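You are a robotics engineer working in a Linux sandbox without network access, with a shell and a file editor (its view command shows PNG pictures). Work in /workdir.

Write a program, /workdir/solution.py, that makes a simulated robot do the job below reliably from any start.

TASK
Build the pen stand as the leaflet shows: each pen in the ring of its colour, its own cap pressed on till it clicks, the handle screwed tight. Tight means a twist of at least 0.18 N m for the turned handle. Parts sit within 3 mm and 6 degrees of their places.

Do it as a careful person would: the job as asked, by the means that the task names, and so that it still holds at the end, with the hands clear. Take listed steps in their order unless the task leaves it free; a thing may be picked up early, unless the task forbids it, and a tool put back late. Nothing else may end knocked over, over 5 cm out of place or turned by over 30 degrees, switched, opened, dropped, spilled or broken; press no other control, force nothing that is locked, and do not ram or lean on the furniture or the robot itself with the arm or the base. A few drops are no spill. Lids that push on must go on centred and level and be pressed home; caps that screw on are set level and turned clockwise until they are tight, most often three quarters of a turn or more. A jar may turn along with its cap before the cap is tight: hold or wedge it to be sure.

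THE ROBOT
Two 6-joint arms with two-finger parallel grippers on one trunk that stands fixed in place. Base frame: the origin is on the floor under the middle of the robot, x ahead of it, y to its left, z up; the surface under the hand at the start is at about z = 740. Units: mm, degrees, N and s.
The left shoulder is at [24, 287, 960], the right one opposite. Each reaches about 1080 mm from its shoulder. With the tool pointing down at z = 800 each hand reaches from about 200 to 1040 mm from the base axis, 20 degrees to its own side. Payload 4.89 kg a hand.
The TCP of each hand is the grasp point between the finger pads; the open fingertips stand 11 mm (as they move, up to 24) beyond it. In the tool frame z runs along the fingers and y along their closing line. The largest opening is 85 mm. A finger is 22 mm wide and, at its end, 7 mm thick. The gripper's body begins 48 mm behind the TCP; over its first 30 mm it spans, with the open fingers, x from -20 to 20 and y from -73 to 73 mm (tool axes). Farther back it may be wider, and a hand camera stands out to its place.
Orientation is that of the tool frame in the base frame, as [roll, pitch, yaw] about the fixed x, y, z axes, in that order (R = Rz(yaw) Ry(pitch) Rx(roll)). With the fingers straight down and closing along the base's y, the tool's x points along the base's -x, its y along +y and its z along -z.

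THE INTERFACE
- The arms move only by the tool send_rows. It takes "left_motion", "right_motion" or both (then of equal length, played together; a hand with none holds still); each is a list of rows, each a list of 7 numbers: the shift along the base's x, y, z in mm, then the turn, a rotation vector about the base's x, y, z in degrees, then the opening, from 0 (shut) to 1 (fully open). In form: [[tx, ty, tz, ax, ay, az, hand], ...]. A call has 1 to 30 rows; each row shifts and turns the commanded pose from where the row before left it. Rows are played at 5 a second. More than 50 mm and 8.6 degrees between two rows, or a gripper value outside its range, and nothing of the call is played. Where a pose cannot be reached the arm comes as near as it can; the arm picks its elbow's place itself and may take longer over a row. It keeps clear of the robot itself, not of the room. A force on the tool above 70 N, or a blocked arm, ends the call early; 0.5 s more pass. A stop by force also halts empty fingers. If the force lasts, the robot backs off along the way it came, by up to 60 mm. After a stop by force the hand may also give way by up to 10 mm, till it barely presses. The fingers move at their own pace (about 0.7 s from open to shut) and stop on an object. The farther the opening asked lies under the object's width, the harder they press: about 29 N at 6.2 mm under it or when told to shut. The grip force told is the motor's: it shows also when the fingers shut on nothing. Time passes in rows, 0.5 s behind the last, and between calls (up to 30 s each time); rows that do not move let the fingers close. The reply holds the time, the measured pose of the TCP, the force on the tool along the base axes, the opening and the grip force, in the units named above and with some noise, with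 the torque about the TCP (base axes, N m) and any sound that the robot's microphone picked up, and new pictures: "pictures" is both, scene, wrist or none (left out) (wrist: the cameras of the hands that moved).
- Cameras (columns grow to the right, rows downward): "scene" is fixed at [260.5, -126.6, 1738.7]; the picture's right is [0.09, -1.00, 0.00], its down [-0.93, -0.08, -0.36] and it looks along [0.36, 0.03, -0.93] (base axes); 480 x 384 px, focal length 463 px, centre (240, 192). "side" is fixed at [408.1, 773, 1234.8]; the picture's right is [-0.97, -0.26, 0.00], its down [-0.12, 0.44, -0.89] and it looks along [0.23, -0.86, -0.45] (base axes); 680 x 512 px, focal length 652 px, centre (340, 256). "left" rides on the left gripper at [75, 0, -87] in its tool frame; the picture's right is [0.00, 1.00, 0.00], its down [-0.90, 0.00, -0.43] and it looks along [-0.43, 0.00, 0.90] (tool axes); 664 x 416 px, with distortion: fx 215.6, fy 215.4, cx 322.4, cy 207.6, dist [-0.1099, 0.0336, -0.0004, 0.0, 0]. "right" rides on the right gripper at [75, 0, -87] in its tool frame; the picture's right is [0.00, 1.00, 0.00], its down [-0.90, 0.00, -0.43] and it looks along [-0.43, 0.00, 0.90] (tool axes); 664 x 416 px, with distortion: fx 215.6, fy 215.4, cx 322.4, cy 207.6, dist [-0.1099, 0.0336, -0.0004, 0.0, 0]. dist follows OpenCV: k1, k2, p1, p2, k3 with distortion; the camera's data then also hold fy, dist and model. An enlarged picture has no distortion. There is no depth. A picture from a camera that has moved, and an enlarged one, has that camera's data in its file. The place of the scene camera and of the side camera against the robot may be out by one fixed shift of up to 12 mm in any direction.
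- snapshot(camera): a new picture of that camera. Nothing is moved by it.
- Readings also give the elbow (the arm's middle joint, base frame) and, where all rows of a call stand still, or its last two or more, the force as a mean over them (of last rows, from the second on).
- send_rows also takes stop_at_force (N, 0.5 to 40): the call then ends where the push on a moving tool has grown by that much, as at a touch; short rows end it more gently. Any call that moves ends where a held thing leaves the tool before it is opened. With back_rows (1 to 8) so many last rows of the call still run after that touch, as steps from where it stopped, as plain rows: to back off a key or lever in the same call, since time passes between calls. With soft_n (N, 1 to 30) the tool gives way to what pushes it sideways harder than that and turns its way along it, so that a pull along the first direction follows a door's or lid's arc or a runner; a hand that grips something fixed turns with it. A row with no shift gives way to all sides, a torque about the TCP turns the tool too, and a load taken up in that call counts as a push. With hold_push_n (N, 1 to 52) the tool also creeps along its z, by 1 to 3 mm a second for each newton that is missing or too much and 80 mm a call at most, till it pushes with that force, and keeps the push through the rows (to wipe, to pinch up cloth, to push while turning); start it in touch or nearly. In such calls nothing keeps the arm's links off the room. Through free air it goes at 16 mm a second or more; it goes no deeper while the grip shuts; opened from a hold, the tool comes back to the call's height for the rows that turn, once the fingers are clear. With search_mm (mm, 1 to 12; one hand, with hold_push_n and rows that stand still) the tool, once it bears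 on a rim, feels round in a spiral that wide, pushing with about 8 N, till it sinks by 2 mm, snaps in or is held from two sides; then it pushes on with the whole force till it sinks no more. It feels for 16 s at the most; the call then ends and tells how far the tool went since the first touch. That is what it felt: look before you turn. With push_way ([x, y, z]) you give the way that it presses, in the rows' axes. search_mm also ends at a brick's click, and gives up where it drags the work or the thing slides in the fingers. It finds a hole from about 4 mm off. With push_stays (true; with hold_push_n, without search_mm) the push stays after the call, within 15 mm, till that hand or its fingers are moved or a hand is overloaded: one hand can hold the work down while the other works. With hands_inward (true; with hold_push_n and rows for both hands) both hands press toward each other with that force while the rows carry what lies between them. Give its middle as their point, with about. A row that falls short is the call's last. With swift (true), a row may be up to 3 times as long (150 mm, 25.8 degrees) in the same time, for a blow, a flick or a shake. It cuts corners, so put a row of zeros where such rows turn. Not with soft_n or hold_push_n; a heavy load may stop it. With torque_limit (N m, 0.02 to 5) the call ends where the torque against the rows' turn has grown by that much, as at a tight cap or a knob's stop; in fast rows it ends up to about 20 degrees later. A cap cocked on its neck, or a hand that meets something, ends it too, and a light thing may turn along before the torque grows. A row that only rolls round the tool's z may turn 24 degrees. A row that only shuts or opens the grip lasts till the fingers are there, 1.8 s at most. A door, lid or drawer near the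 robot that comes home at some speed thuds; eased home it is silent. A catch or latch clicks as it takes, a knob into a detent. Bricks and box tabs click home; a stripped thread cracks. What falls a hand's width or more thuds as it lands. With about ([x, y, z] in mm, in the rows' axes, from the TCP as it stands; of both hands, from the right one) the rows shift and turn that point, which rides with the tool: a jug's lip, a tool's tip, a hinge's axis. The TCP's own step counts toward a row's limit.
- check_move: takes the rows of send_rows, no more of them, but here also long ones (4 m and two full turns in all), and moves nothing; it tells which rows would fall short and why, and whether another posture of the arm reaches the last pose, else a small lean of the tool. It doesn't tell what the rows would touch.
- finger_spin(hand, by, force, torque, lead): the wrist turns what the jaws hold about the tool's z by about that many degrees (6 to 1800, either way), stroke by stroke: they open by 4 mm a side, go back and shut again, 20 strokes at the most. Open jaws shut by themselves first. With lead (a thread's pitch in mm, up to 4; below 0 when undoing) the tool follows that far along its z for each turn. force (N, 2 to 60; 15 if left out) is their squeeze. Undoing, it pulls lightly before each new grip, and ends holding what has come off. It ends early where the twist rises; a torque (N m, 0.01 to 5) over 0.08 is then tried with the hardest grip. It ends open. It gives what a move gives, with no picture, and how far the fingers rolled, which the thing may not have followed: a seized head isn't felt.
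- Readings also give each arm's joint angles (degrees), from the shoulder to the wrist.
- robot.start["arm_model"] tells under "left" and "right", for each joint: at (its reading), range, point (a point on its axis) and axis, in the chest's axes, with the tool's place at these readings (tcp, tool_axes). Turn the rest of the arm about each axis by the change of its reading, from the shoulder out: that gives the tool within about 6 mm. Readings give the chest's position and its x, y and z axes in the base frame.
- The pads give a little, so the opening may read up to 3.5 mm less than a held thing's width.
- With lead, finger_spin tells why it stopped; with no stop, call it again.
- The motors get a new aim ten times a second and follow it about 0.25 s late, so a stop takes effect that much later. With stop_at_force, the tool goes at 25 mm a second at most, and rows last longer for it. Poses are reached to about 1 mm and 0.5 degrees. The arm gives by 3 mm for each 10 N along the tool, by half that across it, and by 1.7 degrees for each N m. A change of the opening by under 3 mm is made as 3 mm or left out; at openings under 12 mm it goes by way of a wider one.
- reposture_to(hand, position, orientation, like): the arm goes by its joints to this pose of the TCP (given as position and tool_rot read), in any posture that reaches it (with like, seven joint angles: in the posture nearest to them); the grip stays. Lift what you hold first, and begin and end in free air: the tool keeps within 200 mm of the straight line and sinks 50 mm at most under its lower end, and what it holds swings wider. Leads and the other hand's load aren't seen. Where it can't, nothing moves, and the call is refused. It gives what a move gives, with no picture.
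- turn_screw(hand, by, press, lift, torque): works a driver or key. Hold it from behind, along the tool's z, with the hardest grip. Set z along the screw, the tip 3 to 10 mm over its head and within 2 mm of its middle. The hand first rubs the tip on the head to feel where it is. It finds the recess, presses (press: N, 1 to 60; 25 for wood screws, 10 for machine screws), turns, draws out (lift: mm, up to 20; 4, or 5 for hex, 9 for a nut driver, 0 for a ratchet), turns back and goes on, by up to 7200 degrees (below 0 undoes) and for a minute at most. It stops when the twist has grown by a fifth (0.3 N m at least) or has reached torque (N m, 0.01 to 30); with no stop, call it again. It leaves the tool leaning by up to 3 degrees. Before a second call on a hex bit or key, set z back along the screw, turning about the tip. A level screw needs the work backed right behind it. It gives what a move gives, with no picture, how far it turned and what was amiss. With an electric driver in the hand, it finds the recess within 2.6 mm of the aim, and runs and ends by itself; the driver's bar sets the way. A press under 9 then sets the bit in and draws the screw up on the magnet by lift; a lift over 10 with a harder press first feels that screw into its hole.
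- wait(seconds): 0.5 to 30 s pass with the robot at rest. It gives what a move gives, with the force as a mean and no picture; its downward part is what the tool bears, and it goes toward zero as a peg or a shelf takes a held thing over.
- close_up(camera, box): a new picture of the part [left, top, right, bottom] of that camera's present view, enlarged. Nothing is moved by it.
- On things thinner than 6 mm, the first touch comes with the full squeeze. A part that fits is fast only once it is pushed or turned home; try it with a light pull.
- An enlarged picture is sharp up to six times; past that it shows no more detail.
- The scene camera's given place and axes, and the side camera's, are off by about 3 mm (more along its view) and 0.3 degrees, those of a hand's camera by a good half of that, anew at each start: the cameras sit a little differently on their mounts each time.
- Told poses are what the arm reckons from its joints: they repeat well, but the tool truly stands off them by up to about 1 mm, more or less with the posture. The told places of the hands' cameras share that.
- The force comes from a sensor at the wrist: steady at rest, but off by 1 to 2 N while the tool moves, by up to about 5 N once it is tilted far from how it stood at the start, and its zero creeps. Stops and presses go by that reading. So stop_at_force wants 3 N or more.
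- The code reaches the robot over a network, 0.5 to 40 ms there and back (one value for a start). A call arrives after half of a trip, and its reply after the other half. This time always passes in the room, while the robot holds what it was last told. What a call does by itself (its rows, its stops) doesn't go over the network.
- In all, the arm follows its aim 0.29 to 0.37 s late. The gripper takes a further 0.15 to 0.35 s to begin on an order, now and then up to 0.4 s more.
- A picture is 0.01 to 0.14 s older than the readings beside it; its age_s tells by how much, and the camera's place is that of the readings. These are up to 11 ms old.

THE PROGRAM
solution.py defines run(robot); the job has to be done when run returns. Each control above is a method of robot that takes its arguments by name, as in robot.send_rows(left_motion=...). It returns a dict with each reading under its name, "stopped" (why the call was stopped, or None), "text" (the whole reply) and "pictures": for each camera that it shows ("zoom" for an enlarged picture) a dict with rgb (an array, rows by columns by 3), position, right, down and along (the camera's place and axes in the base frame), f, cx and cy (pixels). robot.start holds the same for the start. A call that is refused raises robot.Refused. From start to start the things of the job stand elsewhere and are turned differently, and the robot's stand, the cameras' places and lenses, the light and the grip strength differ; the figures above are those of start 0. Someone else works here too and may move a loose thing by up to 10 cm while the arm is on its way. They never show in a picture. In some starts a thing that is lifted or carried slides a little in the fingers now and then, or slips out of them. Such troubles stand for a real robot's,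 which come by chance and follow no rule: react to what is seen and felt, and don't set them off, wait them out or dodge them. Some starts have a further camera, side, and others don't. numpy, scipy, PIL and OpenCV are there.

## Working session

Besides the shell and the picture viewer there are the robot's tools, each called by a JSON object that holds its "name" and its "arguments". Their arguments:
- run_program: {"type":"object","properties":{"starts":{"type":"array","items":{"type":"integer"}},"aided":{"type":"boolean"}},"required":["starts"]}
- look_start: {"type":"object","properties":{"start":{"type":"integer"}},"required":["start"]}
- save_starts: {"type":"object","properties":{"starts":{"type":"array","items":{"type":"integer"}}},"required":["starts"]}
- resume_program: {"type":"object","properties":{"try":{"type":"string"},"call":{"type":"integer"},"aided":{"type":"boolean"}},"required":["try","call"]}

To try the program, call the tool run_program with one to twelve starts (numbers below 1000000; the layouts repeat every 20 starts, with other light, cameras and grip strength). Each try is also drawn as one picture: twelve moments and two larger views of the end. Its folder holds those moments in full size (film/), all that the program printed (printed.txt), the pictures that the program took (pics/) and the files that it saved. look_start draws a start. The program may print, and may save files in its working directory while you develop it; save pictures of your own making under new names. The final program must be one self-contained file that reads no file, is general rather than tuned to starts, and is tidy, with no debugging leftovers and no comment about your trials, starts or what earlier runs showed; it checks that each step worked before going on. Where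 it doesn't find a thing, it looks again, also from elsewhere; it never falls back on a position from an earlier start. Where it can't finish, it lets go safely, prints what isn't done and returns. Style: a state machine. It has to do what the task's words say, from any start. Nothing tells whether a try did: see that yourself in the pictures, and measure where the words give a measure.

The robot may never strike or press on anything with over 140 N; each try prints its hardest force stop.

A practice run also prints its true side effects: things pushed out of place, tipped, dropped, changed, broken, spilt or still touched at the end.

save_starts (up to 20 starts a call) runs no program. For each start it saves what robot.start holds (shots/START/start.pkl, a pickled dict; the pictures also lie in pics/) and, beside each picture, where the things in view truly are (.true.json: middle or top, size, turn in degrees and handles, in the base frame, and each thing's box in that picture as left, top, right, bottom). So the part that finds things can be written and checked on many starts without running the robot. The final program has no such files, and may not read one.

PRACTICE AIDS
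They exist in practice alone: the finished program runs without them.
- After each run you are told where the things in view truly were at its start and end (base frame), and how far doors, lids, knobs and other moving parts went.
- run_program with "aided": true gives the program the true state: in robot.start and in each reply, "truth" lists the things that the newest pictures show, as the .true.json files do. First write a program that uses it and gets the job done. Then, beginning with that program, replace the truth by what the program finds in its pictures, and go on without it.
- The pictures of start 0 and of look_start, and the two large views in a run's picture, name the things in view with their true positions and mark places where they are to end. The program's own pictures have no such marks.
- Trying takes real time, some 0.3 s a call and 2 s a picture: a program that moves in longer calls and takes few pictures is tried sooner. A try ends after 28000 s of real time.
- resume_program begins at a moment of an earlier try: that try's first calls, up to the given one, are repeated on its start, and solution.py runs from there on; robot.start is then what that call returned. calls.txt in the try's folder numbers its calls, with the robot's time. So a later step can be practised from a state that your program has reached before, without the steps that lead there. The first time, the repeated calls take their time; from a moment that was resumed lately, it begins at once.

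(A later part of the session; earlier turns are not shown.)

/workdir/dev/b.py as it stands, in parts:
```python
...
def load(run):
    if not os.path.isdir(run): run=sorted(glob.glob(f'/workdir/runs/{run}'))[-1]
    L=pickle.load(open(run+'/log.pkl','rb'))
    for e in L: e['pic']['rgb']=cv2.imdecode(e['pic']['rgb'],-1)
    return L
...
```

```bash
cd /workdir; cat src/70_job.py; cat dev/run.py
```

```text
# ------------------------------------------------------------------ the job

class Job:
    """The state machine. Each state is a method that gives the next one, or None at the end."""

    TRIES_A_PART = 6
    TRIES_IN_ALL = 20

    def __init__(self, robot):
        self.rig = Rig(robot)
        self.scene = None
        self.planner = None
        self.part = None        # the part that is being dealt with
        self.arm = None         # the arm that deals with it
        self.grasp = None
        self.shifting = False   # whether the part is only being moved out of the way
        self.crowded = True     # whether parts may still have to be moved out of the way
        self.doubted = False    # whether a last look has failed to show the part
        self.seated = set()     # the parts that were let go on their seats
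        self.troubles = collections.Counter()
        self.shifts = collections.Counter()

    def run(self):
        state = self.find_base
        while state is not None:
            try:
                state = state()
            except Trouble as trouble:
                print(f"{state.__name__}: {trouble}")
                self.troubles[self.part] += 1
                worn_out = (self.troubles[self.part] >= self.TRIES_A_PART
                            or self.troubles.total() >= self.TRIES_IN_ALL)
                state = self.give_up if worn_out else self.recover

    # Moves and looks that the states share.

    def travel(self, arm, pose):
        corners = self.planner.route(arm, pose)
        if corners:
            self.rig.move(arm, *corners)
        self.rig.move(arm, pose, step=30 if corners else 45)

    def parked(self, arm):
        place, axes = self.planner.park_pose(arm)
        return length(arm.place - place) < 8 and length(turn_of(arm.axes @ axes.T)) < 4

    def park(self, arm):
        if not self.parked(arm):
            self.travel(arm, self.planner.park_pose(arm))

    def use(self, arm):
        """Makes way for an arm."""
        self.arm = arm
        self.park(self.rig.other(arm))

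    def look_with_both(self, points):
        """Close views from both hands; neither shows the other's fingers."""
        views = []
        for arm in (self.arm, self.rig.other(self.arm)):
            other = self.rig.other(arm)
            views.append(self.rig.close_up(arm, points))
            views[-1].leave_out_hand(*other.pose, other.width)
        return views

    def look_at_stand(self, *parts):
        """Views of the stand and of parts over it. The base is measured anew, and ties the views."""
        points = np.vstack([self.scene.base.corners(), *(part.bounds(14) for part in parts)])
        views = self.look_with_both(points)
        covers = self.scene.done + list(parts)
        fits = [(view, self.scene.base.fitted([view], covers)) for view in views]
        fits = [(view, base) for view, base in fits if base is not None]
        if fits:
            self.scene.move_base(fits[0][1])
        for view, base in fits:
            view.place = view.place + self.scene.base.centre - base.centre
        return views

    def views_of(self, part):
        """Two close views of a part, from either side."""
        self.arm.opening, views = 1.0, []
        for pose in self.planner.look_poses(self.arm, part)[:2]:
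            self.travel(self.arm, pose)
            views.append(self.rig.close_up(self.arm, part.bounds(45)))
        return views

    def measure_load(self, views):
        """Corrects what is known of how the part sits in the fingers. Tells if it was seen."""
        arm, best = self.arm, None
        guess = arm.held()
        for slid in (0, 8, -8, 16):
            start = guess.at(guess.centre + arm.axes[:, 2] * slid, guess.axis)
            tilt = (1, 1 if guess.shape is DISC else 8)
            found = start.fitted(views, (5, 0.5, 5), tilt, arm.axes, self.scene.done)
            if found.quality() > (best.quality() + 0.03 if best else 0.35):
                best = found
        if best is not None:
            arm.take(best)
        return best is not None

    def check_grip(self, arm, width):
        if abs(arm.width - width + 0.5) > 3.5:
            raise Trouble(f"the fingers span {arm.width:.1f} mm, not the {self.part}")

    def unload(self, arm):
        """Notes that the part no longer rides with the hand."""
        if arm.load is not None:
            self.part.take_pose(arm.held())
            self.part.held, arm.load = False, None

    def let_go(self, arm, slack=6.0):
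        """Opens the fingers and draws them back from what they held."""
        self.unload(arm)
        self.rig.grip(arm, arm.width + 2 * slack)
        self.rig.move(arm, backed(arm.pose, 38), step=15)

    # The states.

    def find_base(self):
        """Seeks the coloured rings, if need be from other places."""
        for place in (None, (520, 230), (700, 230), (600, 420)):
            for arm in self.rig.arms if place else ():
                self.rig.move(arm, (np.array([place[0], place[1] * arm.side, 1080.0]), downward()))
            views = [self.rig.picture(arm) for arm in self.rig.arms]
            views.append(View(self.rig.call("snapshot", camera="scene")["pictures"]["scene"], Eye()))
            score, centre, phase = max((spot_base(view, TABLE_HEIGHT - TABLE_LEVEL)
                                        for view in views), key=lambda found: found[0])
            if score > 0.55:
                self.scene = Scene(Base(centre, phase))
                self.planner = Planner(self.rig, self.scene)
                return self.calibrate
        raise Trouble("the base is nowhere to be seen")

    def calibrate(self):
        """Each hand looks at the rings from several sides, which corrects its camera."""
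        rough, bases = self.scene.base, []
        for arm in self.rig.arms:
            self.use(arm)
            arm.eye, views = Eye(), []
            for yaw, lean, distance in ((-80, (0, 0), 160), (0, (0, 25), 180), (80, (0, 0), 250),
                                        (80, (0, 0), 160), (0, (-25, 0), 180), (0, (25, 0), 180)):
                axes = turn([-arm.side * lean[0], -lean[1], 0]) @ downward(yaw * arm.side)
                pose = backed((rough.centre, axes), distance)
                if arm.reaches(pose):
                    self.travel(arm, pose)
                    views.append(self.rig.close_up(arm, rough.corners()))
            base = rough.fitted(views, calibrate=True) if len(views) > 2 else None
            if base is None:
                raise Trouble("the rings of the base cannot be made out")
            colours = np.median([base.ring_colours(view) for view in views], axis=0)
            self.scene.ring_names, arm.eye.gains = name_rings(colours)
            bases.append(base)
        self.scene.base = Base(np.mean([b.centre for b in bases], axis=0), bases[0].phase)
        for arm, base in zip(self.rig.arms, bases):
            arm.eye.offset = self.scene.base.centre - base.centre
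        return self.survey

    def sweep(self, spots):
        """Whole pictures from both hands, from spots (x, y, yaw) given about the base."""
        views = []
        for arm in (self.arm, self.rig.other(self.arm)):
            self.use(arm)
            arm.opening = 1.0
            for x, y, yaw in spots:
                pose = self.scene.base.centre + [x, y * arm.side, 170], downward(yaw * arm.side)
                if arm.reaches(pose):
                    self.travel(arm, pose)
                    views.append(self.rig.picture(arm))
            self.park(arm)
            views.append(self.rig.picture(arm))
        return views

    def survey(self):
        """Finds the tray, the leaflet and every part that is not yet in its place."""
        views = []
        for spots in (((-150, 190, -90), (90, 190, -90), (60, 140, 0), (60, 320, 0)),
                      ((-110, 400, 0), (-120, 60, 0), (90, 40, 0), (90, 400, -90))):
            views += self.sweep(spots)
            if not self.scene.update(views):
                break
        for part in self.seated.difference(self.scene.done):
            if part.centre is None or self.scene.sits_at_home(part):
                self.scene.build_in(part)
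        self.crowded = True
        return self.choose

    def choose(self):
        """Takes the next part in the leaflet's order, unless one has to be shifted first."""
        scene, planner = self.scene, self.planner
        due = scene.due()
        if not due:
            return self.final_check
        self.part, self.shifting, self.doubted = due[0], False, False
        due = [p for p in due if p.centre is not None]
        if not due:
            raise Trouble(f"the {self.part} is nowhere to be seen")
        if due[0].shape is PEN and self.crowded:
            hemmed = [p for p in planner.hemmed_in() if self.shifts[p] < 2]
            self.crowded = bool(hemmed)
            if self.choose_to_shift(hemmed, 1.5 * EASY):
                return self.inspect
        costs = {}
        for part in sorted(due, key=lambda p: self.troubles[p]):
            costs[part] = planner.grasp_cost(part, scene.others()) + 2 * self.troubles[part]
            if costs[part] < EASY:
                break
        self.part = min(costs, key=costs.get)
        if costs[self.part] >= EASY + 2 * self.troubles[self.part]:
            near = [p for p in scene.others(*scene.done) if self.shifts[p] < 2 and not p.standing()
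                    and any(p is q or length(p.centre - q.centre) < 90 for q in due)]
            self.choose_to_shift(near, costs[self.part] - 2)
        return self.inspect

    def choose_to_shift(self, parts, limit):
        costs = {p: self.planner.grasp_cost(p, self.scene.others(), True) for p in parts}
        if costs and min(costs.values()) < limit:
            self.part, self.shifting = min(costs, key=costs.get), True
        return self.shifting

    def inspect(self):
        """Looks closely at the part and its neighbours, and plans the grip."""
        scene, part = self.scene, self.part
        left, right = self.rig.arms
        self.use(left if part.centre[1] > scene.base.centre[1] else right)
        self.arm.opening, views = 1.0, []
        for pose in self.planner.look_poses(self.arm, part)[:4]:
            self.travel(self.arm, pose)
            views.append(self.rig.close_up(self.arm, part.bounds(62 if part.shape is DISC else 30)))
            if len(views) > 1 and scene.study(part, views):
                break
        else:
            raise Trouble(f"the {part} is not where it was seen")
        self.grasp = self.planner.best_grasp(part, scene.others(part), self.shifting, self.arm)
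        if self.grasp is None and not self.shifting:
            self.shifting = True
            self.grasp = self.planner.best_grasp(part, scene.others(part), True, self.arm)
        if self.grasp is None:
            raise Trouble(f"the fingers have no room at the {part}")
        return self.pick

    def pick(self):
        """Has a last look, feels its way down, grips and lifts."""
        arm, part, grasp = self.arm, self.part, self.grasp
        arm.opening, self.rig.clicked = grasp.opening / FULL_WIDTH, False
        self.travel(arm, backed(grasp.pose, grasp.lead()))
        view = self.rig.close_up(arm, part.bounds(15))
        shift = self.scene.shift_of(grasp.part, view)
        if shift is None and not self.doubted:
            self.doubted = True
            return self.inspect
        shift = np.zeros(3) if shift is None else shift
        place, axes = grasp.pose[0] + shift, grasp.pose[1]
        if self.rig.feel(arm, (place, axes)):
            if (place - arm.place) @ axes[:, 2] > 3.5:
                raise Trouble(f"the fingers met something on their way to the {part}")
            self.rig.move(arm, backed(arm.pose, 1.5))
        self.rig.grip(arm, 0)
        self.check_grip(arm, grasp.width)
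        arm.take(grasp.part.moved(shift, np.eye(3)), between_pads=True)
        part.held = True
        if part.shape in (CAP, HANDLE) and self.scene.sits_at_home(part):
            return self.press if part.shape is CAP else self.screw
        way = -part.axis if part.standing() else UP
        self.rig.move(arm, (arm.place + way * 32, arm.axes), step=12)
        self.check_grip(arm, grasp.width)
        return self.set_aside if self.shifting else self.onward()

    def onward(self):
        """The state that takes the load on towards its place."""
        return self.insert if self.arm.load.axis[2] > 0.85 else self.hand_over

    def set_aside(self):
        """Sets the part down on a free spot."""
        arm = self.arm
        pose = self.planner.free_pose(arm, self.part)
        self.travel(arm, raised(pose, 16))
        self.rig.feel(arm, raised(pose, -5), 4)
        self.let_go(arm)
        self.shifts[self.part] += 1
        return self.choose

    def hand_over(self):
        """Passes a part that was lying to the other hand, which takes it by its top end."""
        giver, part = self.arm, self.part
        taker = self.rig.other(giver)
        self.travel(giver, self.planner.giving_pose(giver))
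        taker.opening = (part.shape.width + 18) / FULL_WIDTH
        self.travel(taker, backed(self.planner.taking_pose(giver), 65))
        views = self.look_with_both(giver.held().bounds(16))
        self.measure_load(views)
        hollow = giver.held().hollowness(views, -1) if part.shape is CAP else None
        if hollow is not None and hollow > HOLLOW:
            giver.load, self.shifting = giver.load.reversed(), True
            raise Trouble(f"the {part} is the wrong way round")
        pose = self.planner.taking_pose(giver)
        self.rig.move(taker, backed(pose, part.shape.grip - part.shape.top + 8))
        if self.rig.feel(taker, pose, step=4):
            raise Trouble(f"the fingers met the {part} too early")
        self.rig.grip(taker, 0)
        self.check_grip(taker, part.shape.width)
        taker.take(giver.held(), between_pads=True)
        giver.load, self.arm = None, taker
        self.rig.grip(giver, giver.width + 16)
        self.rig.move(giver, backed(giver.pose, 60), step=20)
        self.park(giver)
        self.check_grip(taker, part.shape.width)
        return self.insert

    def insert(self):
        """Holds the part over its place, measures both, and lowers it until it is seated."""
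        arm, part, planner = self.arm, self.part, self.planner
        shape = part.shape
        yaw = planner.seat_yaw(arm, part)
        tallest = max([ROD_TOP] + [p.shape.seat - p.shape.top for p in self.scene.done])
        hover = tallest + planner.MARGIN + 2 - (shape.seat - shape.foot)
        for _ in range(3):
            self.travel(arm, raised(planner.seat_pose(arm, part, 0), hover))
            before = arm.held()
            self.measure_load(self.look_at_stand(before))
            if angle(before.axis, arm.held().axis) < 5:
                break
        self.check_grip(arm, shape.width)
        seat = planner.seat_pose(arm, part, yaw)
        entry = shape.entry + 7 - (shape.seat - shape.foot)
        self.rig.move(arm, raised(seat, hover))
        self.rig.move(arm, raised(seat, entry), step=20)
        self.lower(seat, 7.0 if shape is HANDLE else 4.5)
        return {CAP: self.press, HANDLE: self.screw}.get(shape, self.release)

    def lower(self, seat, near):
        """Lowers the load to its seat. Where it is blocked, it is tried a little to each side."""
        arm = self.arm
        offsets = [np.zeros(3), *(1.7 * heading(np.arange(0, 360, 60))),
                   *(3.6 * heading(np.arange(0, 360, 40)))]
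        tried, least, offset = 0, np.inf, offsets[0]
        while True:
            touched = self.rig.feel(arm, (seat[0] + offset - UP * 8, seat[1]), 6)
            self.check_grip(arm, self.part.shape.width)
            if not touched:
                raise Trouble(f"the {self.part} finds no seat")
            height = arm.place[2] - seat[0][2]
            if height < near:
                return
            tried = 0 if height < least - 5 and offset.any() else tried + 1
            least = min(least, height)
            if tried == len(offsets):
                raise Trouble(f"the {self.part} is blocked {height:.0f} mm above its seat")
            offset = offsets[tried]
            self.rig.move(arm, raised(arm.pose, 3))
            self.rig.move(arm, (seat[0] + offset + UP * (height + 6), seat[1]))

    def press(self):
        """Presses the cap until it clicks: in the fingers, and then if need be with their tips."""
        arm = self.arm
        for force in (17, 21):
            if not self.rig.clicked:
                self.rig.play(arm, arm.still(6), hold_push_n=force)
        if not self.rig.clicked:
            self.let_go(arm)
            self.rig.grip(arm, 0)
            top = self.scene.home(self.part).station(CAP.top)
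            self.rig.feel(arm, backed((top, arm.axes), tip_reach(0) - 3), 4)
            self.rig.play(arm, arm.still(8), hold_push_n=35)
        if not self.rig.clicked:
            print(f"the {self.part} was pressed with 35 N, but no click was heard")
        return self.release

    def screw(self):
        """Starts the thread under a light push, then turns the handle until it is tight."""
        arm = self.arm
        self.rig.play(arm, arm.still(4), hold_push_n=8)
        room = min(arm.read("joint angles")[6] + 165, 150)
        self.rig.play(arm, [arm.row(spin=-10 * UP)] * max(int(room / 10), 1),
                      hold_push_n=8, torque_limit=0.15)
        self.unload(arm)
        for _ in range(5):
            reply = self.rig.call("finger_spin", hand=arm.name, by=1800, force=20,
                                  torque=0.24, lead=1)
            arm.opening = arm.width / FULL_WIDTH
            if "rose to the torque" in reply["text"]:
                return self.release
        raise Trouble("the handle does not get tight")

    def release(self):
        """Leaves the part in the stand."""
        self.unload(self.arm)
        self.scene.build_in(self.part)
        self.seated.add(self.part)
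        self.let_go(self.arm, 5)
        return self.verify

    def verify(self):
        """Looks whether the part has stayed in its place."""
        self.rig.move(self.arm, raised(self.arm.pose, 50))
        if not self.seen_in_place(self.part, self.look_at_stand()):
            self.scene.done.remove(self.part)
            raise Trouble(f"the {self.part} is not seen in its place")
        print(f"the {self.part} is in its place")
        return self.choose

    def seen_in_place(self, part, views):
        """Whether these views, or else two closer ones, show a part at its place."""
        return self.scene.in_place(part, views) or self.scene.in_place(part, self.views_of(part))

    def final_check(self):
        """Has a last look at the top parts, which hold all the others, and clears the hands."""
        self.use(self.arm)
        self.park(self.arm)
        views = self.look_at_stand()
        unseen = [str(part) for part in self.scene.done
                  if part.shape in (CAP, HANDLE) and not self.seen_in_place(part, views)]
        self.park(self.arm)
        print(f"fitted, but not seen at the end: {', '.join(unseen)}" if unseen
              else "the pen stand is built")

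    def free_hands(self):
        """Notes a load that was lost, and draws back and parks the empty hands."""
        for arm in self.rig.arms:
            if arm.load is not None and self.rig.grip(arm, 0) < 5:
                self.unload(arm)
                self.part.centre = None
        for arm in self.rig.arms:
            if arm.load is None and not self.parked(arm):
                self.rig.grip(arm, max(arm.width + 6, arm.opening * FULL_WIDTH))
                self.rig.move(arm, backed(arm.pose, 45), step=15)
                self.park(arm)

    def recover(self):
        """After a trouble, tries again with what is still held or has all looked for anew."""
        if self.scene is None or not self.scene.ring_names:
            return self.find_base
        self.free_hands()
        if self.arm.load is None:
            return self.survey
        if self.shifting or self.troubles[self.part] % 3 == 0:
            return self.set_aside
        return self.onward()

    def give_up(self):
        """Sets down what is held, clears the hands and tells what is left."""
        if self.scene is None:
            print("not done: all of the job")
            return
        with contextlib.suppress(Trouble):
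            self.free_hands()
            if self.arm.load is not None:
                self.set_aside()
                self.park(self.arm)
        print("not done:", ", ".join(map(str, self.scene.loose())) or "the last check")


def run(robot):
    Job(robot).run()
"""dev: runs the job with logging"""
from b import *
import b,time,traceback
from wrap import Spy
Shape.__reduce__=lambda s:s.name.upper()
Shape.__module__='b'
def go(robot,resume=None,stop=None):
    s=Spy(robot); log=s.log
    if resume:
        j,name=pickle.load(open(resume,'rb')); j.rig.robot=s; j.rig.readings.update({k:v for k,v in robot.start.items() if k!='pictures'}); first=getattr(j,name); s.n=int(os.path.basename(resume).split('_')[0])
        for a in j.rig.arms:
            if a.lens and isinstance(a.lens['rgb'],tuple): a.lens['rgb']=np.zeros(a.lens['rgb'],np.uint8)
    else: j=Job(s); first=j.find_base
    f=lambda v:str(np.round(np.asarray(v,float),1).tolist()).replace(' ','')
    def truth(p):
        for t in s.truth.values():
            q=true_part(t) if any(k in t['name'] for k in('pen','disc','sleeve')) else None
            if q is not None and str(q)==str(p): return q,t
        return None,None
    def err(p):
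        q,t=truth(p)
        if q is None or p.centre is None: return ''
        a=angle(p.axis,q.axis); a=min(a,180-a) if p.shape is SLEEVE else a
        m=' mark %.1f'%wrap(bearing(p.mark)-t['yaw']-270,RING_STEP) if p.mark is not None else ''
        return f'err {f(p.centre-q.centre)} {a:.0f}deg'+m
    def patch(cls,name,after):
        fn=getattr(cls,name)
        def g(self,*a,**k):
            r=fn(self,*a,**k); after(self,r,*a,**k); return r
        setattr(cls,name,g)
    hol=lambda p,v:' hollow '+f([-9 if h is None else h*10 for h in (p.hollowness(v,1),p.hollowness(v,-1))]) if p.shape is CAP else ''
    patch(Scene,'update',lambda sc,r,v:(log('  update missing',*r,'|',*[f'{p}:{err(p)}' for p in sc.loose() if p.centre is not None and truth(p)[0] is not None and length(p.centre-truth(p)[0].centre)>5]),
        pickle.dump(dict(eyes={a.name:vars(a.eye) for a in j.rig.arms},base=vars(sc.base),names=sc.ring_names),open('state.pkl','wb')) if not os.path.exists('state.pkl') else 0))
    patch(Scene,'study',lambda sc,r,p,v:log('  study',r,len(v),err(p),hol(p,v)))
    patch(Scene,'shift_of',lambda sc,r,p,v:log('  shift',None if r is None else f(r),'cost %.1f open %.1f'%(j.grasp.cost,j.grasp.opening),'tilt %.0f'%angle(j.grasp.pose[1][:,2],-UP)))
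    def inpl(sc,r,p,v,*a):
        if a and not r: return
        if p.shape is DISC: m=p.hole_mark(v); log('  mark %.1f clar %.1f'%(wrap(bearing(m[0])-sc.base.phase,RING_STEP),m[2]))
        if not r or a or p.shape in(DISC,HANDLE): log('  in_place',r,p,err(sc.home(p)))
    patch(Scene,'in_place',inpl)
    ml=Job.measure_load
    def measure(self,v):
        a=self.arm; b4=a.load; e0=err(a.held()); r=ml(self,v)
        log('  load',r,'q%.2f'%a.load.quality(),'d',f(a.load.centre-b4.centre),'%.0fdeg'%angle(a.load.axis,b4.axis),'before',e0,'after',err(a.held()),hol(a.held(),v) if a.load.axis[2]<.8 else ''); return r
    Job.measure_load=measure
    def felt(rig,r,arm,pose,*a,**k):
        d=arm.place-pose[0]
        if r or length(d)>1.5: log('  feel',r,f(d),'F',f(arm.read('force')))
    patch(Rig,'feel',felt)
    def called(rig,r,control,**k):
        t=r.get('text','')
        if 'heard' in t: log('  HEARD',t[t.index('heard')+6:].split('\n')[0][:60])
        if 'out of reach' in t: log('  REACH',t[t.index('out of reach'):].split('\n')[0][:160])
        if r.get('stopped') and 'stop_at_force' not in k: log('  STOP',control,str(r['stopped'])[:160])
        if control=='finger_spin': log('  spin',r.get('fingers rolled'),r.get('strokes'),f(j.arm.place-j.scene.base.centre))
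    patch(Rig,'call',called)
    os.makedirs('states',exist_ok=True)
    class Stop(Exception): pass
    for name in 'find_base calibrate survey choose inspect pick set_aside hand_over insert press screw release verify final_check recover give_up'.split():
        def make(name,fn):
            def state(self):
                s.tag=name+' '+str(self.part)
                r=self.rig.robot; self.rig.robot=None; lens=[a.lens for a in self.rig.arms]; self.rig.readings.pop('pictures',None)
                for a in self.rig.arms:
                    if a.lens: a.lens=dict(a.lens,rgb=np.shape(a.lens['rgb']))
                if name in('survey','choose','pick','hand_over','insert','verify','final_check','recover','screw'):
                    import zlib; pickle.dump((self,name),open(f'states/{s.n}_{name}.pkl','wb'))
                self.rig.robot=r
                for a,l in zip(self.rig.arms,lens): a.lens=l
                if name not in('choose','release'): log(f"{name} {self.part if name!='survey' else ''}{' SHIFT' if self.shifting else ''} #{s.n} t{self.rig.readings['t']:.0f} r{time.time()-s.t0:.0f}")
                if stop and stop(self,name): raise Stop
                try: return fn(self)
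                except Trouble as e: log('  TROUBLE',e); raise
            state.__name__=name; return state
        setattr(Job,name,make(name,getattr(Job,name)))
    j.find_base0=None
    try:
        if resume: j.find_base=getattr(j,first.__name__)
        j.run()
    except Stop: pass
    except Exception: log(traceback.format_exc()); raise
    finally: s.save()
```

```bash
cd /workdir; cat dev/ed.py; ls runs | tail -12; grep -h "mark" runs/02*/*/dev.txt runs/01[5-9]*/*/dev.txt 2>/dev/null | head -60; ls runs/021*/ | head; cat dev/odd.py; cat dev/wrap.py
```

```text
class F:
    def __init__(s,n):
        import glob; s.p=glob.glob(f'/workdir/src/{n}*.py')[0]; s.s=open(s.p).read()
    def __enter__(s): return s
    def __exit__(s,e,*a):
        if e is None: open(s.p,'w').write(s.s)
    def rep(s,a,b):
        assert a in s.s,a
        s.s=s.s.replace(a,b)
    def between(s,a,b,new):
        i=s.s.index(a); j=s.s.index(b,i) if b else len(s.s); s.s=s.s[:i]+new+s.s[j:]
020_start1
020_start2
020_start3
020_start4
021_start1
021_start3
021_start4
021_start5
021_start6
021_start7
021_start8
021_start9
runs/021_start1/:
calls.txt
dev.txt
film
film.png
log.pkl
pics
printed.txt
solution.py
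state.pkl
import sys,glob,re,json
for d in sorted(sum((glob.glob('/workdir/runs/'+g) for g in sys.argv[1:]),[])):
    print('==',d.split('/')[-1]); head=''; shown=None; feels=[]
    def out(t):
        global shown
        print((head.split(' r')[0].rsplit(' t',1)[0] if 0 else ' '.join(head.split()[:-2])) if shown is not head else '   ..','|',t[:170]); shown=head
    big=lambda t,k,lim:any(max(map(abs,json.loads(m)))>lim for m in re.findall(k+r' (\[[^\]]*\])',t))
    lines=open(d+'/dev.txt').read().split('\n')
    for i,t in enumerate(lines):
        if not t: continue
        if t[0]!=' ':
            head=t
            if 'Traceback' in t: print('\n'.join(lines[i:])); break
            continue
        t=t.strip(); w=t.split()
        if w[0]=='feel':
            z=json.loads(w[2])[2]
            if w[1]=='False': continue
            feels.append(z-8 if head.startswith('insert') else z)
            if not lines[i+1].startswith('  feel'):
                if len(feels)>1 or head.startswith('insert') and not -1<feels[0]<4 or head.startswith(('pick','hand')): out('feel '+' '.join('%.1f'%f for f in feels))
                feels=[]
        elif w[0]=='study':
            if w[1]=='False' or big(t,'err',2.5): out(t)
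        elif w[0]=='shift':
            if w[1]=='None' or big(t,'shift',2) or float(w[3])>5: out(t)
        elif w[0]=='load':
            if w[1]=='False' or float(w[2][1:])<.55 or big(t,' d',3) or big(t,'after err',2.6) or int(w[5][:-3])>4: out(t)
        elif w[0]=='HEARD':
            if not(w[1]=='snap' and head.startswith('press')): out(t)
        elif w[0]=='mark':
            if abs(float(w[1]))>1.2 or float(w[3])<4: out(t)
        elif w[0]=='update':
            if t!='update missing |': out(t)
        elif w[0]=='in_place':
            if w[1]=='False' or head.startswith('survey'): out(t)
        elif w[0]=='spin' or 'rose to the torque' in t or w[0]=='STOP' and 'TROUBLE' in lines[i+1]: pass
        else: out(t)
"""dev: records pictures and calls"""
import pickle,time,json
class Spy:
    def __init__(s,robot):
        s.r=robot; s.start=robot.start; s.Refused=robot.Refused; s.pics=[]; s.n=0; s.f=open('dev.txt','w'); s.tr=open('trace.txt','w'); s.tag=''; s.truth={}; s.state={}; s.t0=time.time()
        s._take(robot.start)
    def log(s,*a): print(*a,file=s.f,flush=True)
    def _take(s,r):
        for t in r.get('truth') or []: s.truth[t['name']]=t
        s.state.update({k:v for k,v in r.items() if k not in('pictures','text','truth')})
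    def __getattr__(s,name):
        fn=getattr(s.r,name)
        def call(**k):
            r=fn(**k); s.n+=1; s._take(r)
            if name not in('snapshot','close_up'):
                import numpy as np
                f=lambda v:str(np.round(np.asarray(v,float),1).tolist()).replace(' ','')
                h='left' if 'left_motion' in k else 'right' if 'right_motion' in k else k.get('hand','left'); m=k.get(h+'_motion')
                t=r.get('text','')
                print(s.n,'t%.1f'%r['t'],name[:4],h[0],*([len(m),f(np.sum(m,0)[:3]),'o%.1f'%(m[-1][6]*85)] if m else []),{a:b for a,b in k.items() if 'motion' not in a and a!='hand'} or '','->',f(r[h+'_position']),'F',f(r[h+'_force']),'w',r[h+'_grip_width'],str(r.get('stopped') or '')[:70],t[t.index('heard'):].split('\n')[0] if 'heard' in t else '',file=s.tr,flush=True)
            for c,p in (r.get('pictures') or {}).items():
                import cv2
                q=dict(p); q['rgb']=cv2.imencode('.png',p['rgb'],[cv2.IMWRITE_PNG_COMPRESSION,1])[1]
                s.pics.append(dict(n=s.n,cam=k.get('camera',c),pic=q,tag=s.tag,truth=dict(s.truth),state=dict(s.state)))
            return r
        return call
    def save(s): pickle.dump(s.pics,open('log.pkl','wb'))
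```

```bash
cd /workdir; for d in runs/020* runs/021*; do echo $d $(grep -h "mark" $d/dev.txt | sed 's/.*mark/mark/' | tr '\n' '|'); done; grep -A12 "^insert disc" runs/021_start6/dev.txt | head -40; sed -n 1,60p runs/021_start3/dev.txt
```

```text
runs/020_start1 mark 0.3 |mark 0.3 |mark 0.4 |mark 0.3 |mark 0.3 |mark 0.3 |
runs/020_start2 mark 0.0 |mark -0.8 |mark 0.4 clar 5.7|mark -0.4|
runs/020_start3 mark 0.7 |mark 0.7 |mark 0.8 |mark 0.8 |mark 0.8 |mark 0.8 |mark 0.8 |mark 0.8 |mark 0.7 |mark 0.7 |mark 0.8 |
runs/020_start4 mark 0.7 |mark 0.9 |mark -0.5 clar 16.2|mark 1.0|
runs/021_start1 mark -0.7 |mark -0.4 |mark 0.1 clar 9.5|mark -0.4|
runs/021_start3 mark 0.5 |mark 0.5 |mark -0.6 clar 9.7|mark 0.5|
runs/021_start4 mark 0.7 |mark 0.5 |mark -0.1 clar 11.1|mark 0.5|
runs/021_start5 mark -0.3 |mark 0.2 |mark 0.0 clar 10.0|mark 0.3|
runs/021_start6 mark -0.3 |mark -0.7 |mark 4.4 clar 12.2|mark -4.2|
runs/021_start7 mark -0.6 |mark -0.5 |mark -0.2 clar 4.5|mark -0.4|
runs/021_start8 mark -0.2 |mark 0.2 |mark 0.5 clar 5.6|mark -0.1|
runs/021_start9 mark -0.5 |mark 0.3 |mark 0.1 clar 12.8|mark 0.2|
insert disc #81 t120 r104
  load True q1.00 d [0.4,-0.1,-1.5] 1deg before err [1.1,0.2,0.7] 9deg mark -0.7 after err [0.7,0.1,2.3] 9deg mark -0.7 
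  feel True [-0.3,0.1,26.3] F [-0.7,0.5,-2.3]
  feel True [-1.8,-0.2,26.9] F [-3.2,1.2,-1.5]
  feel True [-0.7,-1.4,26.8] F [-3.0,-2.1,-1.4]
  feel True [0.6,-1.0,25.1] F [-1.1,-2.8,-2.0]
  feel True [0.0,0.3,10.2] F [-0.8,1.0,0.8]
verify disc #102 t149 r132
  mark 4.4 clar 12.2
  in_place True disc err [1.2,0.7,1.1] 0deg mark -4.2
inspect pink cap SHIFT #105 t150 r151
  study True 2 err [0.5,1.1,1.2] 1deg  hollow [2.9,-0.2]
pick pink cap SHIFT #110 t164 r158
find_base None #0 t0 r0
calibrate None #3 t0 r3
survey  #29 t42 r26
  update missing |
inspect sleeve #49 t70 r71
  study True 2 err [0.3,0.0,-0.3] 0deg 
pick sleeve #53 t84 r78
  shift [-0.1,0.1,0.0] cost 0.0 open 35.5 tilt 0
insert sleeve #58 t93 r84
  load True q0.91 d [1.7,-0.2,-0.8] 2deg before err [1.6,0.5,-0.2] 1deg after err [-0.0,0.3,0.6] 0deg 
  feel True [0.1,0.2,8.8] F [0.1,-0.1,1.5]
verify sleeve #68 t111 r101
inspect disc #71 t113 r104
  study True 2 err [0.7,0.7,0.2] 0deg mark 0.5 
pick disc #76 t120 r109
  shift [-0.0,-0.2,0.0] cost 0.0 open 39.3 tilt 0
insert disc #81 t129 r115
  load True q0.96 d [0.9,-0.1,-0.9] 0deg before err [0.9,0.4,-0.8] 1deg mark 0.5 after err [0.1,0.1,0.1] 1deg mark 0.5 
  feel True [0.5,-0.2,8.8] F [0.3,1.2,0.0]
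verify disc #90 t143 r126
  mark -0.6 clar 9.7
  in_place True disc err [0.1,0.2,0.2] 0deg mark 0.5
inspect purple cap SHIFT #93 t145 r139
  study True 2 err [0.0,0.8,0.3] 0deg  hollow [5.7,-0.6]
pick purple cap SHIFT #98 t163 r149
  shift [0.1,-1.1,0.0] cost 0.7 open 29.2 tilt 0
set_aside purple cap SHIFT #103 t176 r155
  feel True [0.5,0.4,5.1] F [-0.3,0.3,1.2]
inspect red pen #108 t184 r169
  study True 2 err [0.4,-0.1,1.0] 0deg 
pick red pen #113 t195 r175
  shift [-0.5,0.6,0.0] cost 0.7 open 28.0 tilt 0
insert red pen #119 t210 r184
  load True q0.84 d [1.0,-0.1,-1.2] 1deg before err [0.4,-0.0,0.8] 1deg after err [-0.6,-0.1,2.0] 2deg 
  feel True [0.2,0.3,10.7] F [0.3,-0.1,0.9]
verify red pen #128 t227 r198
inspect orange pen #131 t229 r200
  study True 2 err [0.6,0.6,0.6] 0deg 
pick orange pen #136 t235 r204
  shift [-0.9,-0.2,0.0] cost 0.0 open 28.0 tilt 0
insert orange pen #142 t248 r211
  load True q0.64 d [0.9,0.1,-0.5] 2deg before err [-0.4,0.1,0.4] 1deg after err [-1.3,0.2,0.9] 1deg 
  feel True [0.5,0.2,9.7] F [0.1,0.2,1.0]
verify orange pen #151 t265 r225
inspect yellow pen #154 t266 r228
  study True 2 err [0.6,0.2,0.8] 0deg 
pick yellow pen #158 t272 r232
  shift [-0.7,-0.0,0.0] cost 0.7 open 28.0 tilt 0
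  feel False [1.0,-0.8,1.0] F [0.3,-0.4,-0.6]
insert yellow pen #164 t288 r240
  load True q0.86 d [0.6,-0.1,-1.4] 1deg before err [-0.1,-0.0,0.1] 1deg after err [-0.8,-0.1,1.5] 2deg 
  feel True [0.1,-0.2,10.2] F [0.1,0.0,1.3]
verify yellow pen #173 t305 r253
inspect green pen #176 t307 r255
  study True 2 err [0.4,0.4,0.5] 0deg 
pick green pen #181 t313 r260
  shift [-0.7,-0.1,0.0] cost 0.0 open 28.0 tilt 0
  feel False [0.9,-1.0,0.8] F [-0.7,0.1,-0.1]
insert green pen #187 t327 r268
  load True q0.95 d [0.5,-0.0,-1.6] 1deg before err [0.5,-0.0,-0.1] 1deg after err [-0.0,-0.0,1.6] 1deg 
```

```bash
cd /workdir/dev; cat > t10.py <<'E'
import pickle,glob,numpy as np,sys
for d in sorted(sum((glob.glob('/workdir/runs/'+g) for g in sys.argv[1:]),[])):
    try: L=pickle.load(open(d+'/log.pkl','rb'))
    except Exception as e: continue
    if not L or not L[0]['truth']: continue
    last={}; out=[]; touched=set()
    for e in L:
        for n,t in e['truth'].items():
            key=[k for k in('middle','top','position','center','centre') if k in t][0]
            p=np.array(t[key],float)
            if n in last and np.linalg.norm(p-last[n][0])>15 and last[n][1]==key and n not in touched:
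                touched.add(n); out.append((n,e['n'],e['tag'],np.round(p-last[n][0])))
            last[n]=(p,key)
    odd=[o for o in out if not o[2].split(' ',1)[0] in('insert','hand_over','verify')]
    print(d.split('/')[-1],len(L),len(out),[f'{o[0]}@{o[1]} {o[2]} {o[3]}' for o in odd])
print({n:{k:v for k,v in t.items() if k!='box'} for n,t in list(L[-1]['truth'].items())[:2]}, list(L[-1]['truth']))
E
python t10.py '01*' '02*' 2>&1 | cut -c1-600
```

```text
Traceback (most recent call last):
  File "/workdir/dev/t10.py", line 5, in <module>
    if not L or not L[0]['truth']: continue
                    ~~~~^^^^^^^^^
KeyError: 'truth'
```

```bash
cd /workdir/dev; sed -i "s/not L\[0\]\['truth'\]/not isinstance(L,list) or not L[0].get('truth')/" t10.py; python t10.py '01*' '02*' 2>&1 | cut -c1-500
```

```text
015_start1 50 0 []
015_start14 34 0 []
015_start15 32 0 []
015_start16 50 0 []
015_start18 50 0 []
015_start3 50 0 []
016_start1 25 0 []
016_start14 24 0 []
017_start12 25 0 []
017_start16 25 0 []
017_start3 25 0 []
017_start33 25 0 []
017_start6 25 0 []
017_start7 25 0 []
018_start0 289 16 ['purple pen cap@114 inspect red pen [31.  6.  0.]']
019_start0 4 1 []
020_start1 115 1 ['wooden sleeve@65 survey sleeve [-65.  73.   0.]']
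020_start2 228 16 ['green pen cap@110 inspect blue cap [-94. -12. -11.]', 'blue pen cap@124 inspect orange cap [-124.    3.  -11.]', 'orange pen cap@139 inspect red pen [-60. -23. -11.]']
020_start3 106 1 []
020_start4 216 8 ['pink pen cap@112 inspect red pen [-16.  16.   0.]']
021_start1 195 16 ['orange pen cap@135 inspect red pen [-124.   -2.  -11.]', 'pink pen cap@478 inspect purple cap [22. 96.  0.]']
021_start3 183 16 ['purple pen cap@111 inspect red pen [-2. 37.  0.]']
021_start4 193 10 ['pink pen cap@112 inspect red pen [-14.  16.   0.]', 'blue paint pen@222 survey blue pen [ 55. -97.   0.]']
021_start5 181 16 ['pink pen cap@113 inspect red pen [-58. 111.  11.]']
021_start6 206 16 ['pink pen cap@123 inspect orange cap [-121.   -9.  -11.]', 'orange pen cap@139 inspect red pen [-194.  -10.  -11.]']
021_start7 175 16 ['red pen cap@114 inspect red pen [  22. -143.    0.]']
021_start8 201 16 ['orange pen cap@65 inspect orange cap [-4. 37.  0.]']
021_start9 172 16 ['blue pen cap@344 pick yellow cap [48. 64.  0.]']
{'wooden sleeve': {'name': 'wooden sleeve', 'centre': [600.0, 30.0, 795.0], 'size': [24.0, 23.0, 40.0], 'yaw': -177.0, 'tilt': 0, 'foot_top_z': [775.0, 815.0]}, 'clear guide disc': {'name': 'clear guide disc', 'centre': [600.0, 30.0, 825.0], 'size': [132.0, 132.0, 21.0], 'yaw': 167.0, 'tilt': 0, 'foot_top_z': [815.0, 836.0]}} ['wooden sleeve', 'clear guide disc', 'red paint pen', 'orange paint pen', 'yellow paint pen', 'green paint pen', 'blue paint pen', 'purple paint pen', 'pink paint pen', 'r
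```

```bash
cd /workdir; grep -v "^  " runs/021_start8/dev.txt | sed -n 3,12p; echo; grep -v "^  " runs/021_start9/dev.txt | grep -n "cap" | head -24; echo; grep -v "^  " runs/021_start1/dev.txt | grep -n "pink cap\|purple cap" | head; python dev/odd.py '021_start9' '021_start8'
```

```text
survey  #29 t42 r25
inspect orange cap SHIFT #49 t69 r82
pick orange cap SHIFT #53 t89 r92
set_aside orange cap SHIFT #59 t100 r98
inspect orange cap SHIFT #63 t106 r109
pick orange cap SHIFT #69 t119 r117
set_aside orange cap SHIFT #74 t129 r123
inspect yellow cap SHIFT #78 t136 r133
pick yellow cap SHIFT #82 t146 r139
set_aside yellow cap SHIFT #87 t157 r145

40:inspect red cap #266 t436 r360
41:pick red cap #271 t444 r366
42:hand_over red cap #276 t454 r372
43:insert red cap #287 t476 r389
44:press red cap #294 t488 r403
45:verify red cap #298 t494 r409
46:inspect orange cap #301 t495 r412
47:pick orange cap #306 t506 r419
48:hand_over orange cap #312 t522 r426
49:insert orange cap #324 t549 r449
50:press orange cap #331 t560 r461
51:verify orange cap #335 t566 r467
52:inspect yellow cap #338 t568 r470
53:pick yellow cap #342 t574 r474
54:hand_over yellow cap #347 t584 r480
55:insert yellow cap #358 t606 r495
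56:press yellow cap #365 t618 r510
57:verify yellow cap #369 t625 r516
58:inspect green cap #372 t626 r519
59:pick green cap #377 t634 r524
60:hand_over green cap #382 t643 r529
61:insert green cap #392 t662 r545
62:press green cap #399 t674 r559
63:verify green cap #403 t680 r566

71:inspect pink cap #460 t796 r656
72:pick pink cap SHIFT #465 t808 r665
73:set_aside pink cap SHIFT #471 t820 r671
74:inspect purple cap #476 t829 r678
75:pick purple cap #480 t836 r683
76:hand_over purple cap #485 t846 r689
77:insert purple cap #496 t868 r704
78:press purple cap #503 t879 r716
79:verify purple cap #507 t886 r723
80:inspect pink cap #510 t887 r727
== 021_start8
survey #29 | update missing | sleeve:err [-22.5,141.1,-12.4] 89deg
inspect orange cap SHIFT #63 | study False 2 err [-0.2,-0.1,0.6] 0deg  hollow [4.5,-9.0]
inspect sleeve #104 | study True 2 err [-20.5,140.9,-14.0] 90deg
pick sleeve #108 | shift [-2.0,0.1,-0.0] cost 7.0 open 35.6 tilt 0
   .. | TROUBLE the fingers span 17.7 mm, not the sleeve
insert yellow pen #234 | load True q0.86 d [-0.5,-0.1,-6.0] 1deg before err [-0.9,-0.6,1.2] 1deg after err [-0.4,-0.8,7.2] 2deg
   .. | feel 6.9 7.2 7.1 6.9 7.1 7.0 7.2 7.3 7.5 7.5 7.4 7.2 7.3 7.7 7.5 7.5
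   .. | TROUBLE the yellow pen is blocked 8 mm above its seat
insert yellow pen #287 | load True q0.91 d [0.9,0.1,4.4] 2deg before err [1.3,0.1,6.7] 2deg after err [0.5,0.2,2.3] 3deg
verify green pen #319 | in_place False green pen err [-0.4,0.2,-0.0] 0deg
verify blue pen #345 | in_place False blue pen err [-0.3,-0.4,-0.0] 0deg
verify purple pen #372 | in_place False purple pen err [0.8,-1.3,-0.0] 0deg
verify pink pen #398 | in_place False pink pen err [0.0,-1.4,-0.0] 0deg
inspect orange cap #440 | study False 2 err [-0.6,-0.6,0.6] 0deg  hollow [4.4,-9.0]
verify green cap #546 | in_place False green cap err [-0.2,-0.0,-0.5] 0deg
pick blue cap #558 | shift [0.3,1.2,0.0] cost 5.7 open 22.2 tilt 0
pick handle #665 | shift [1.2,-2.3,-0.0] cost 1.6 open 27.4 tilt 0
hand_over handle #671 | load True q0.78 d [0.6,0.6,-3.1] 1deg before  after
insert handle #681 | feel 11.6 11.2 4.4
== 021_start9
verify green pen #180 | in_place False green pen err [1.0,0.1,-0.5] 0deg
verify blue pen #206 | in_place False blue pen err [0.2,-0.6,-0.5] 0deg
verify purple pen #233 | in_place False purple pen err [0.2,-0.5,-0.5] 0deg
verify pink pen #259 | in_place False pink pen err [0.4,0.7,-0.5] 0deg
verify green cap #403 | in_place False green cap err [0.6,-0.3,-1.0] 0deg
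insert handle #537 | feel 5.0
```

```bash
cd /workdir; grep -A8 "^inspect blue cap" runs/021_start9/dev.txt; sed -n '/^33[89] /,/^34[0-8] /p' runs/021_start9/trace.txt | head; awk '$1>=338 && $1<=348' runs/021_start9/trace.txt | cut -c1-150; cd dev; python - <<'E'
import pickle
L=pickle.load(open('/workdir/runs/021_start9/log.pkl','rb'))
last=None
for e in L:
    for n in('blue pen cap',):
        t=e['truth'].get(n)
        if t and (t['centre'],t['yaw'])!=last: last=(t['centre'],t['yaw']); print(e['n'],e['tag'],t['centre'],t['yaw'],t['tilt'])
E
```

```text
inspect blue cap #410 t687 r573
  study True 2 err [0.5,-0.1,0.1] 0deg  hollow [7.9,-9.0]
pick blue cap #415 t695 r579
  shift [-0.1,-1.5,0.0] cost 0.2 open 29.2 tilt 0
hand_over blue cap #420 t706 r585
  load True q0.89 d [1.0,0.3,-0.0] 0deg before err [-0.1,-1.8,-1.1] 2deg after err [0.3,-1.1,-0.4] 2deg  hollow [-9.0,-0.3]
insert blue cap #431 t726 r603
  load True q0.82 d [-0.5,-0.2,-0.4] 0deg before err [0.5,0.2,-1.0] 1deg after err [0.9,0.0,-0.5] 1deg 
  feel True [0.7,-0.6,9.7] F [-0.2,0.6,1.2]
339 t571.1 send r 8 [54.7,-216.8,-155.7] o85.0  -> [622.7,-227.1,836.4] F [0.9,-0.8,-0.6] w 84.8  
341 t573.8 send r 9 [40.6,74.5,-11.6] o85.0  -> [663.6,-151.9,824.2] F [-1.5,-0.7,0.2] w 84.8  
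339 t571.1 send r 8 [54.7,-216.8,-155.7] o85.0  -> [622.7,-227.1,836.4] F [0.9,-0.8,-0.6] w 84.8  
341 t573.8 send r 9 [40.6,74.5,-11.6] o85.0  -> [663.6,-151.9,824.2] F [-1.5,-0.7,0.2] w 84.8  
343 t577.9 send r 15 [-98.6,-28.3,-18.1] o29.2  -> [565.5,-180.1,805.9] F [0.5,-0.9,0.2] w 29.2  
345 t581.0 send r 12 [-0.5,-1.5,-28.4] o29.2 {'stop_at_force': 5.0} -> [566.4,-181.5,776.9] F [-0.1,-0.3,0.9] w 29.2  
346 t582.7 send r 2 [0.0,0.0,0.0] o0.0  -> [566.4,-181.5,776.9] F [-0.1,-0.4,0.9] w 17.6  
347 t584.2 send r 4 [0.0,0.0,32.0] o0.0  -> [566.0,-181.5,809.2] F [0.1,-0.7,-0.6] w 17.6  
348 t590.8 send r 29 [-156.5,190.7,-3.3] o0.0  -> [409.1,9.2,806.3] F [1.4,-2.8,-0.7] w 17.6  
1 find_base None [661.0, -160.0, 759.0] -149.0 90
344 pick yellow cap [709.0, -96.0, 759.0] -161.0 90
424 hand_over blue cap [411.0, 31.0, 779.0] 178.0 45
434 insert blue cap [644.0, 51.0, 928.0] 178.0 1
444 verify blue cap [646.0, 52.0, 872.0] 178.0 0
552 verify handle [646.0, 51.0, 872.0] 177.0 0
```

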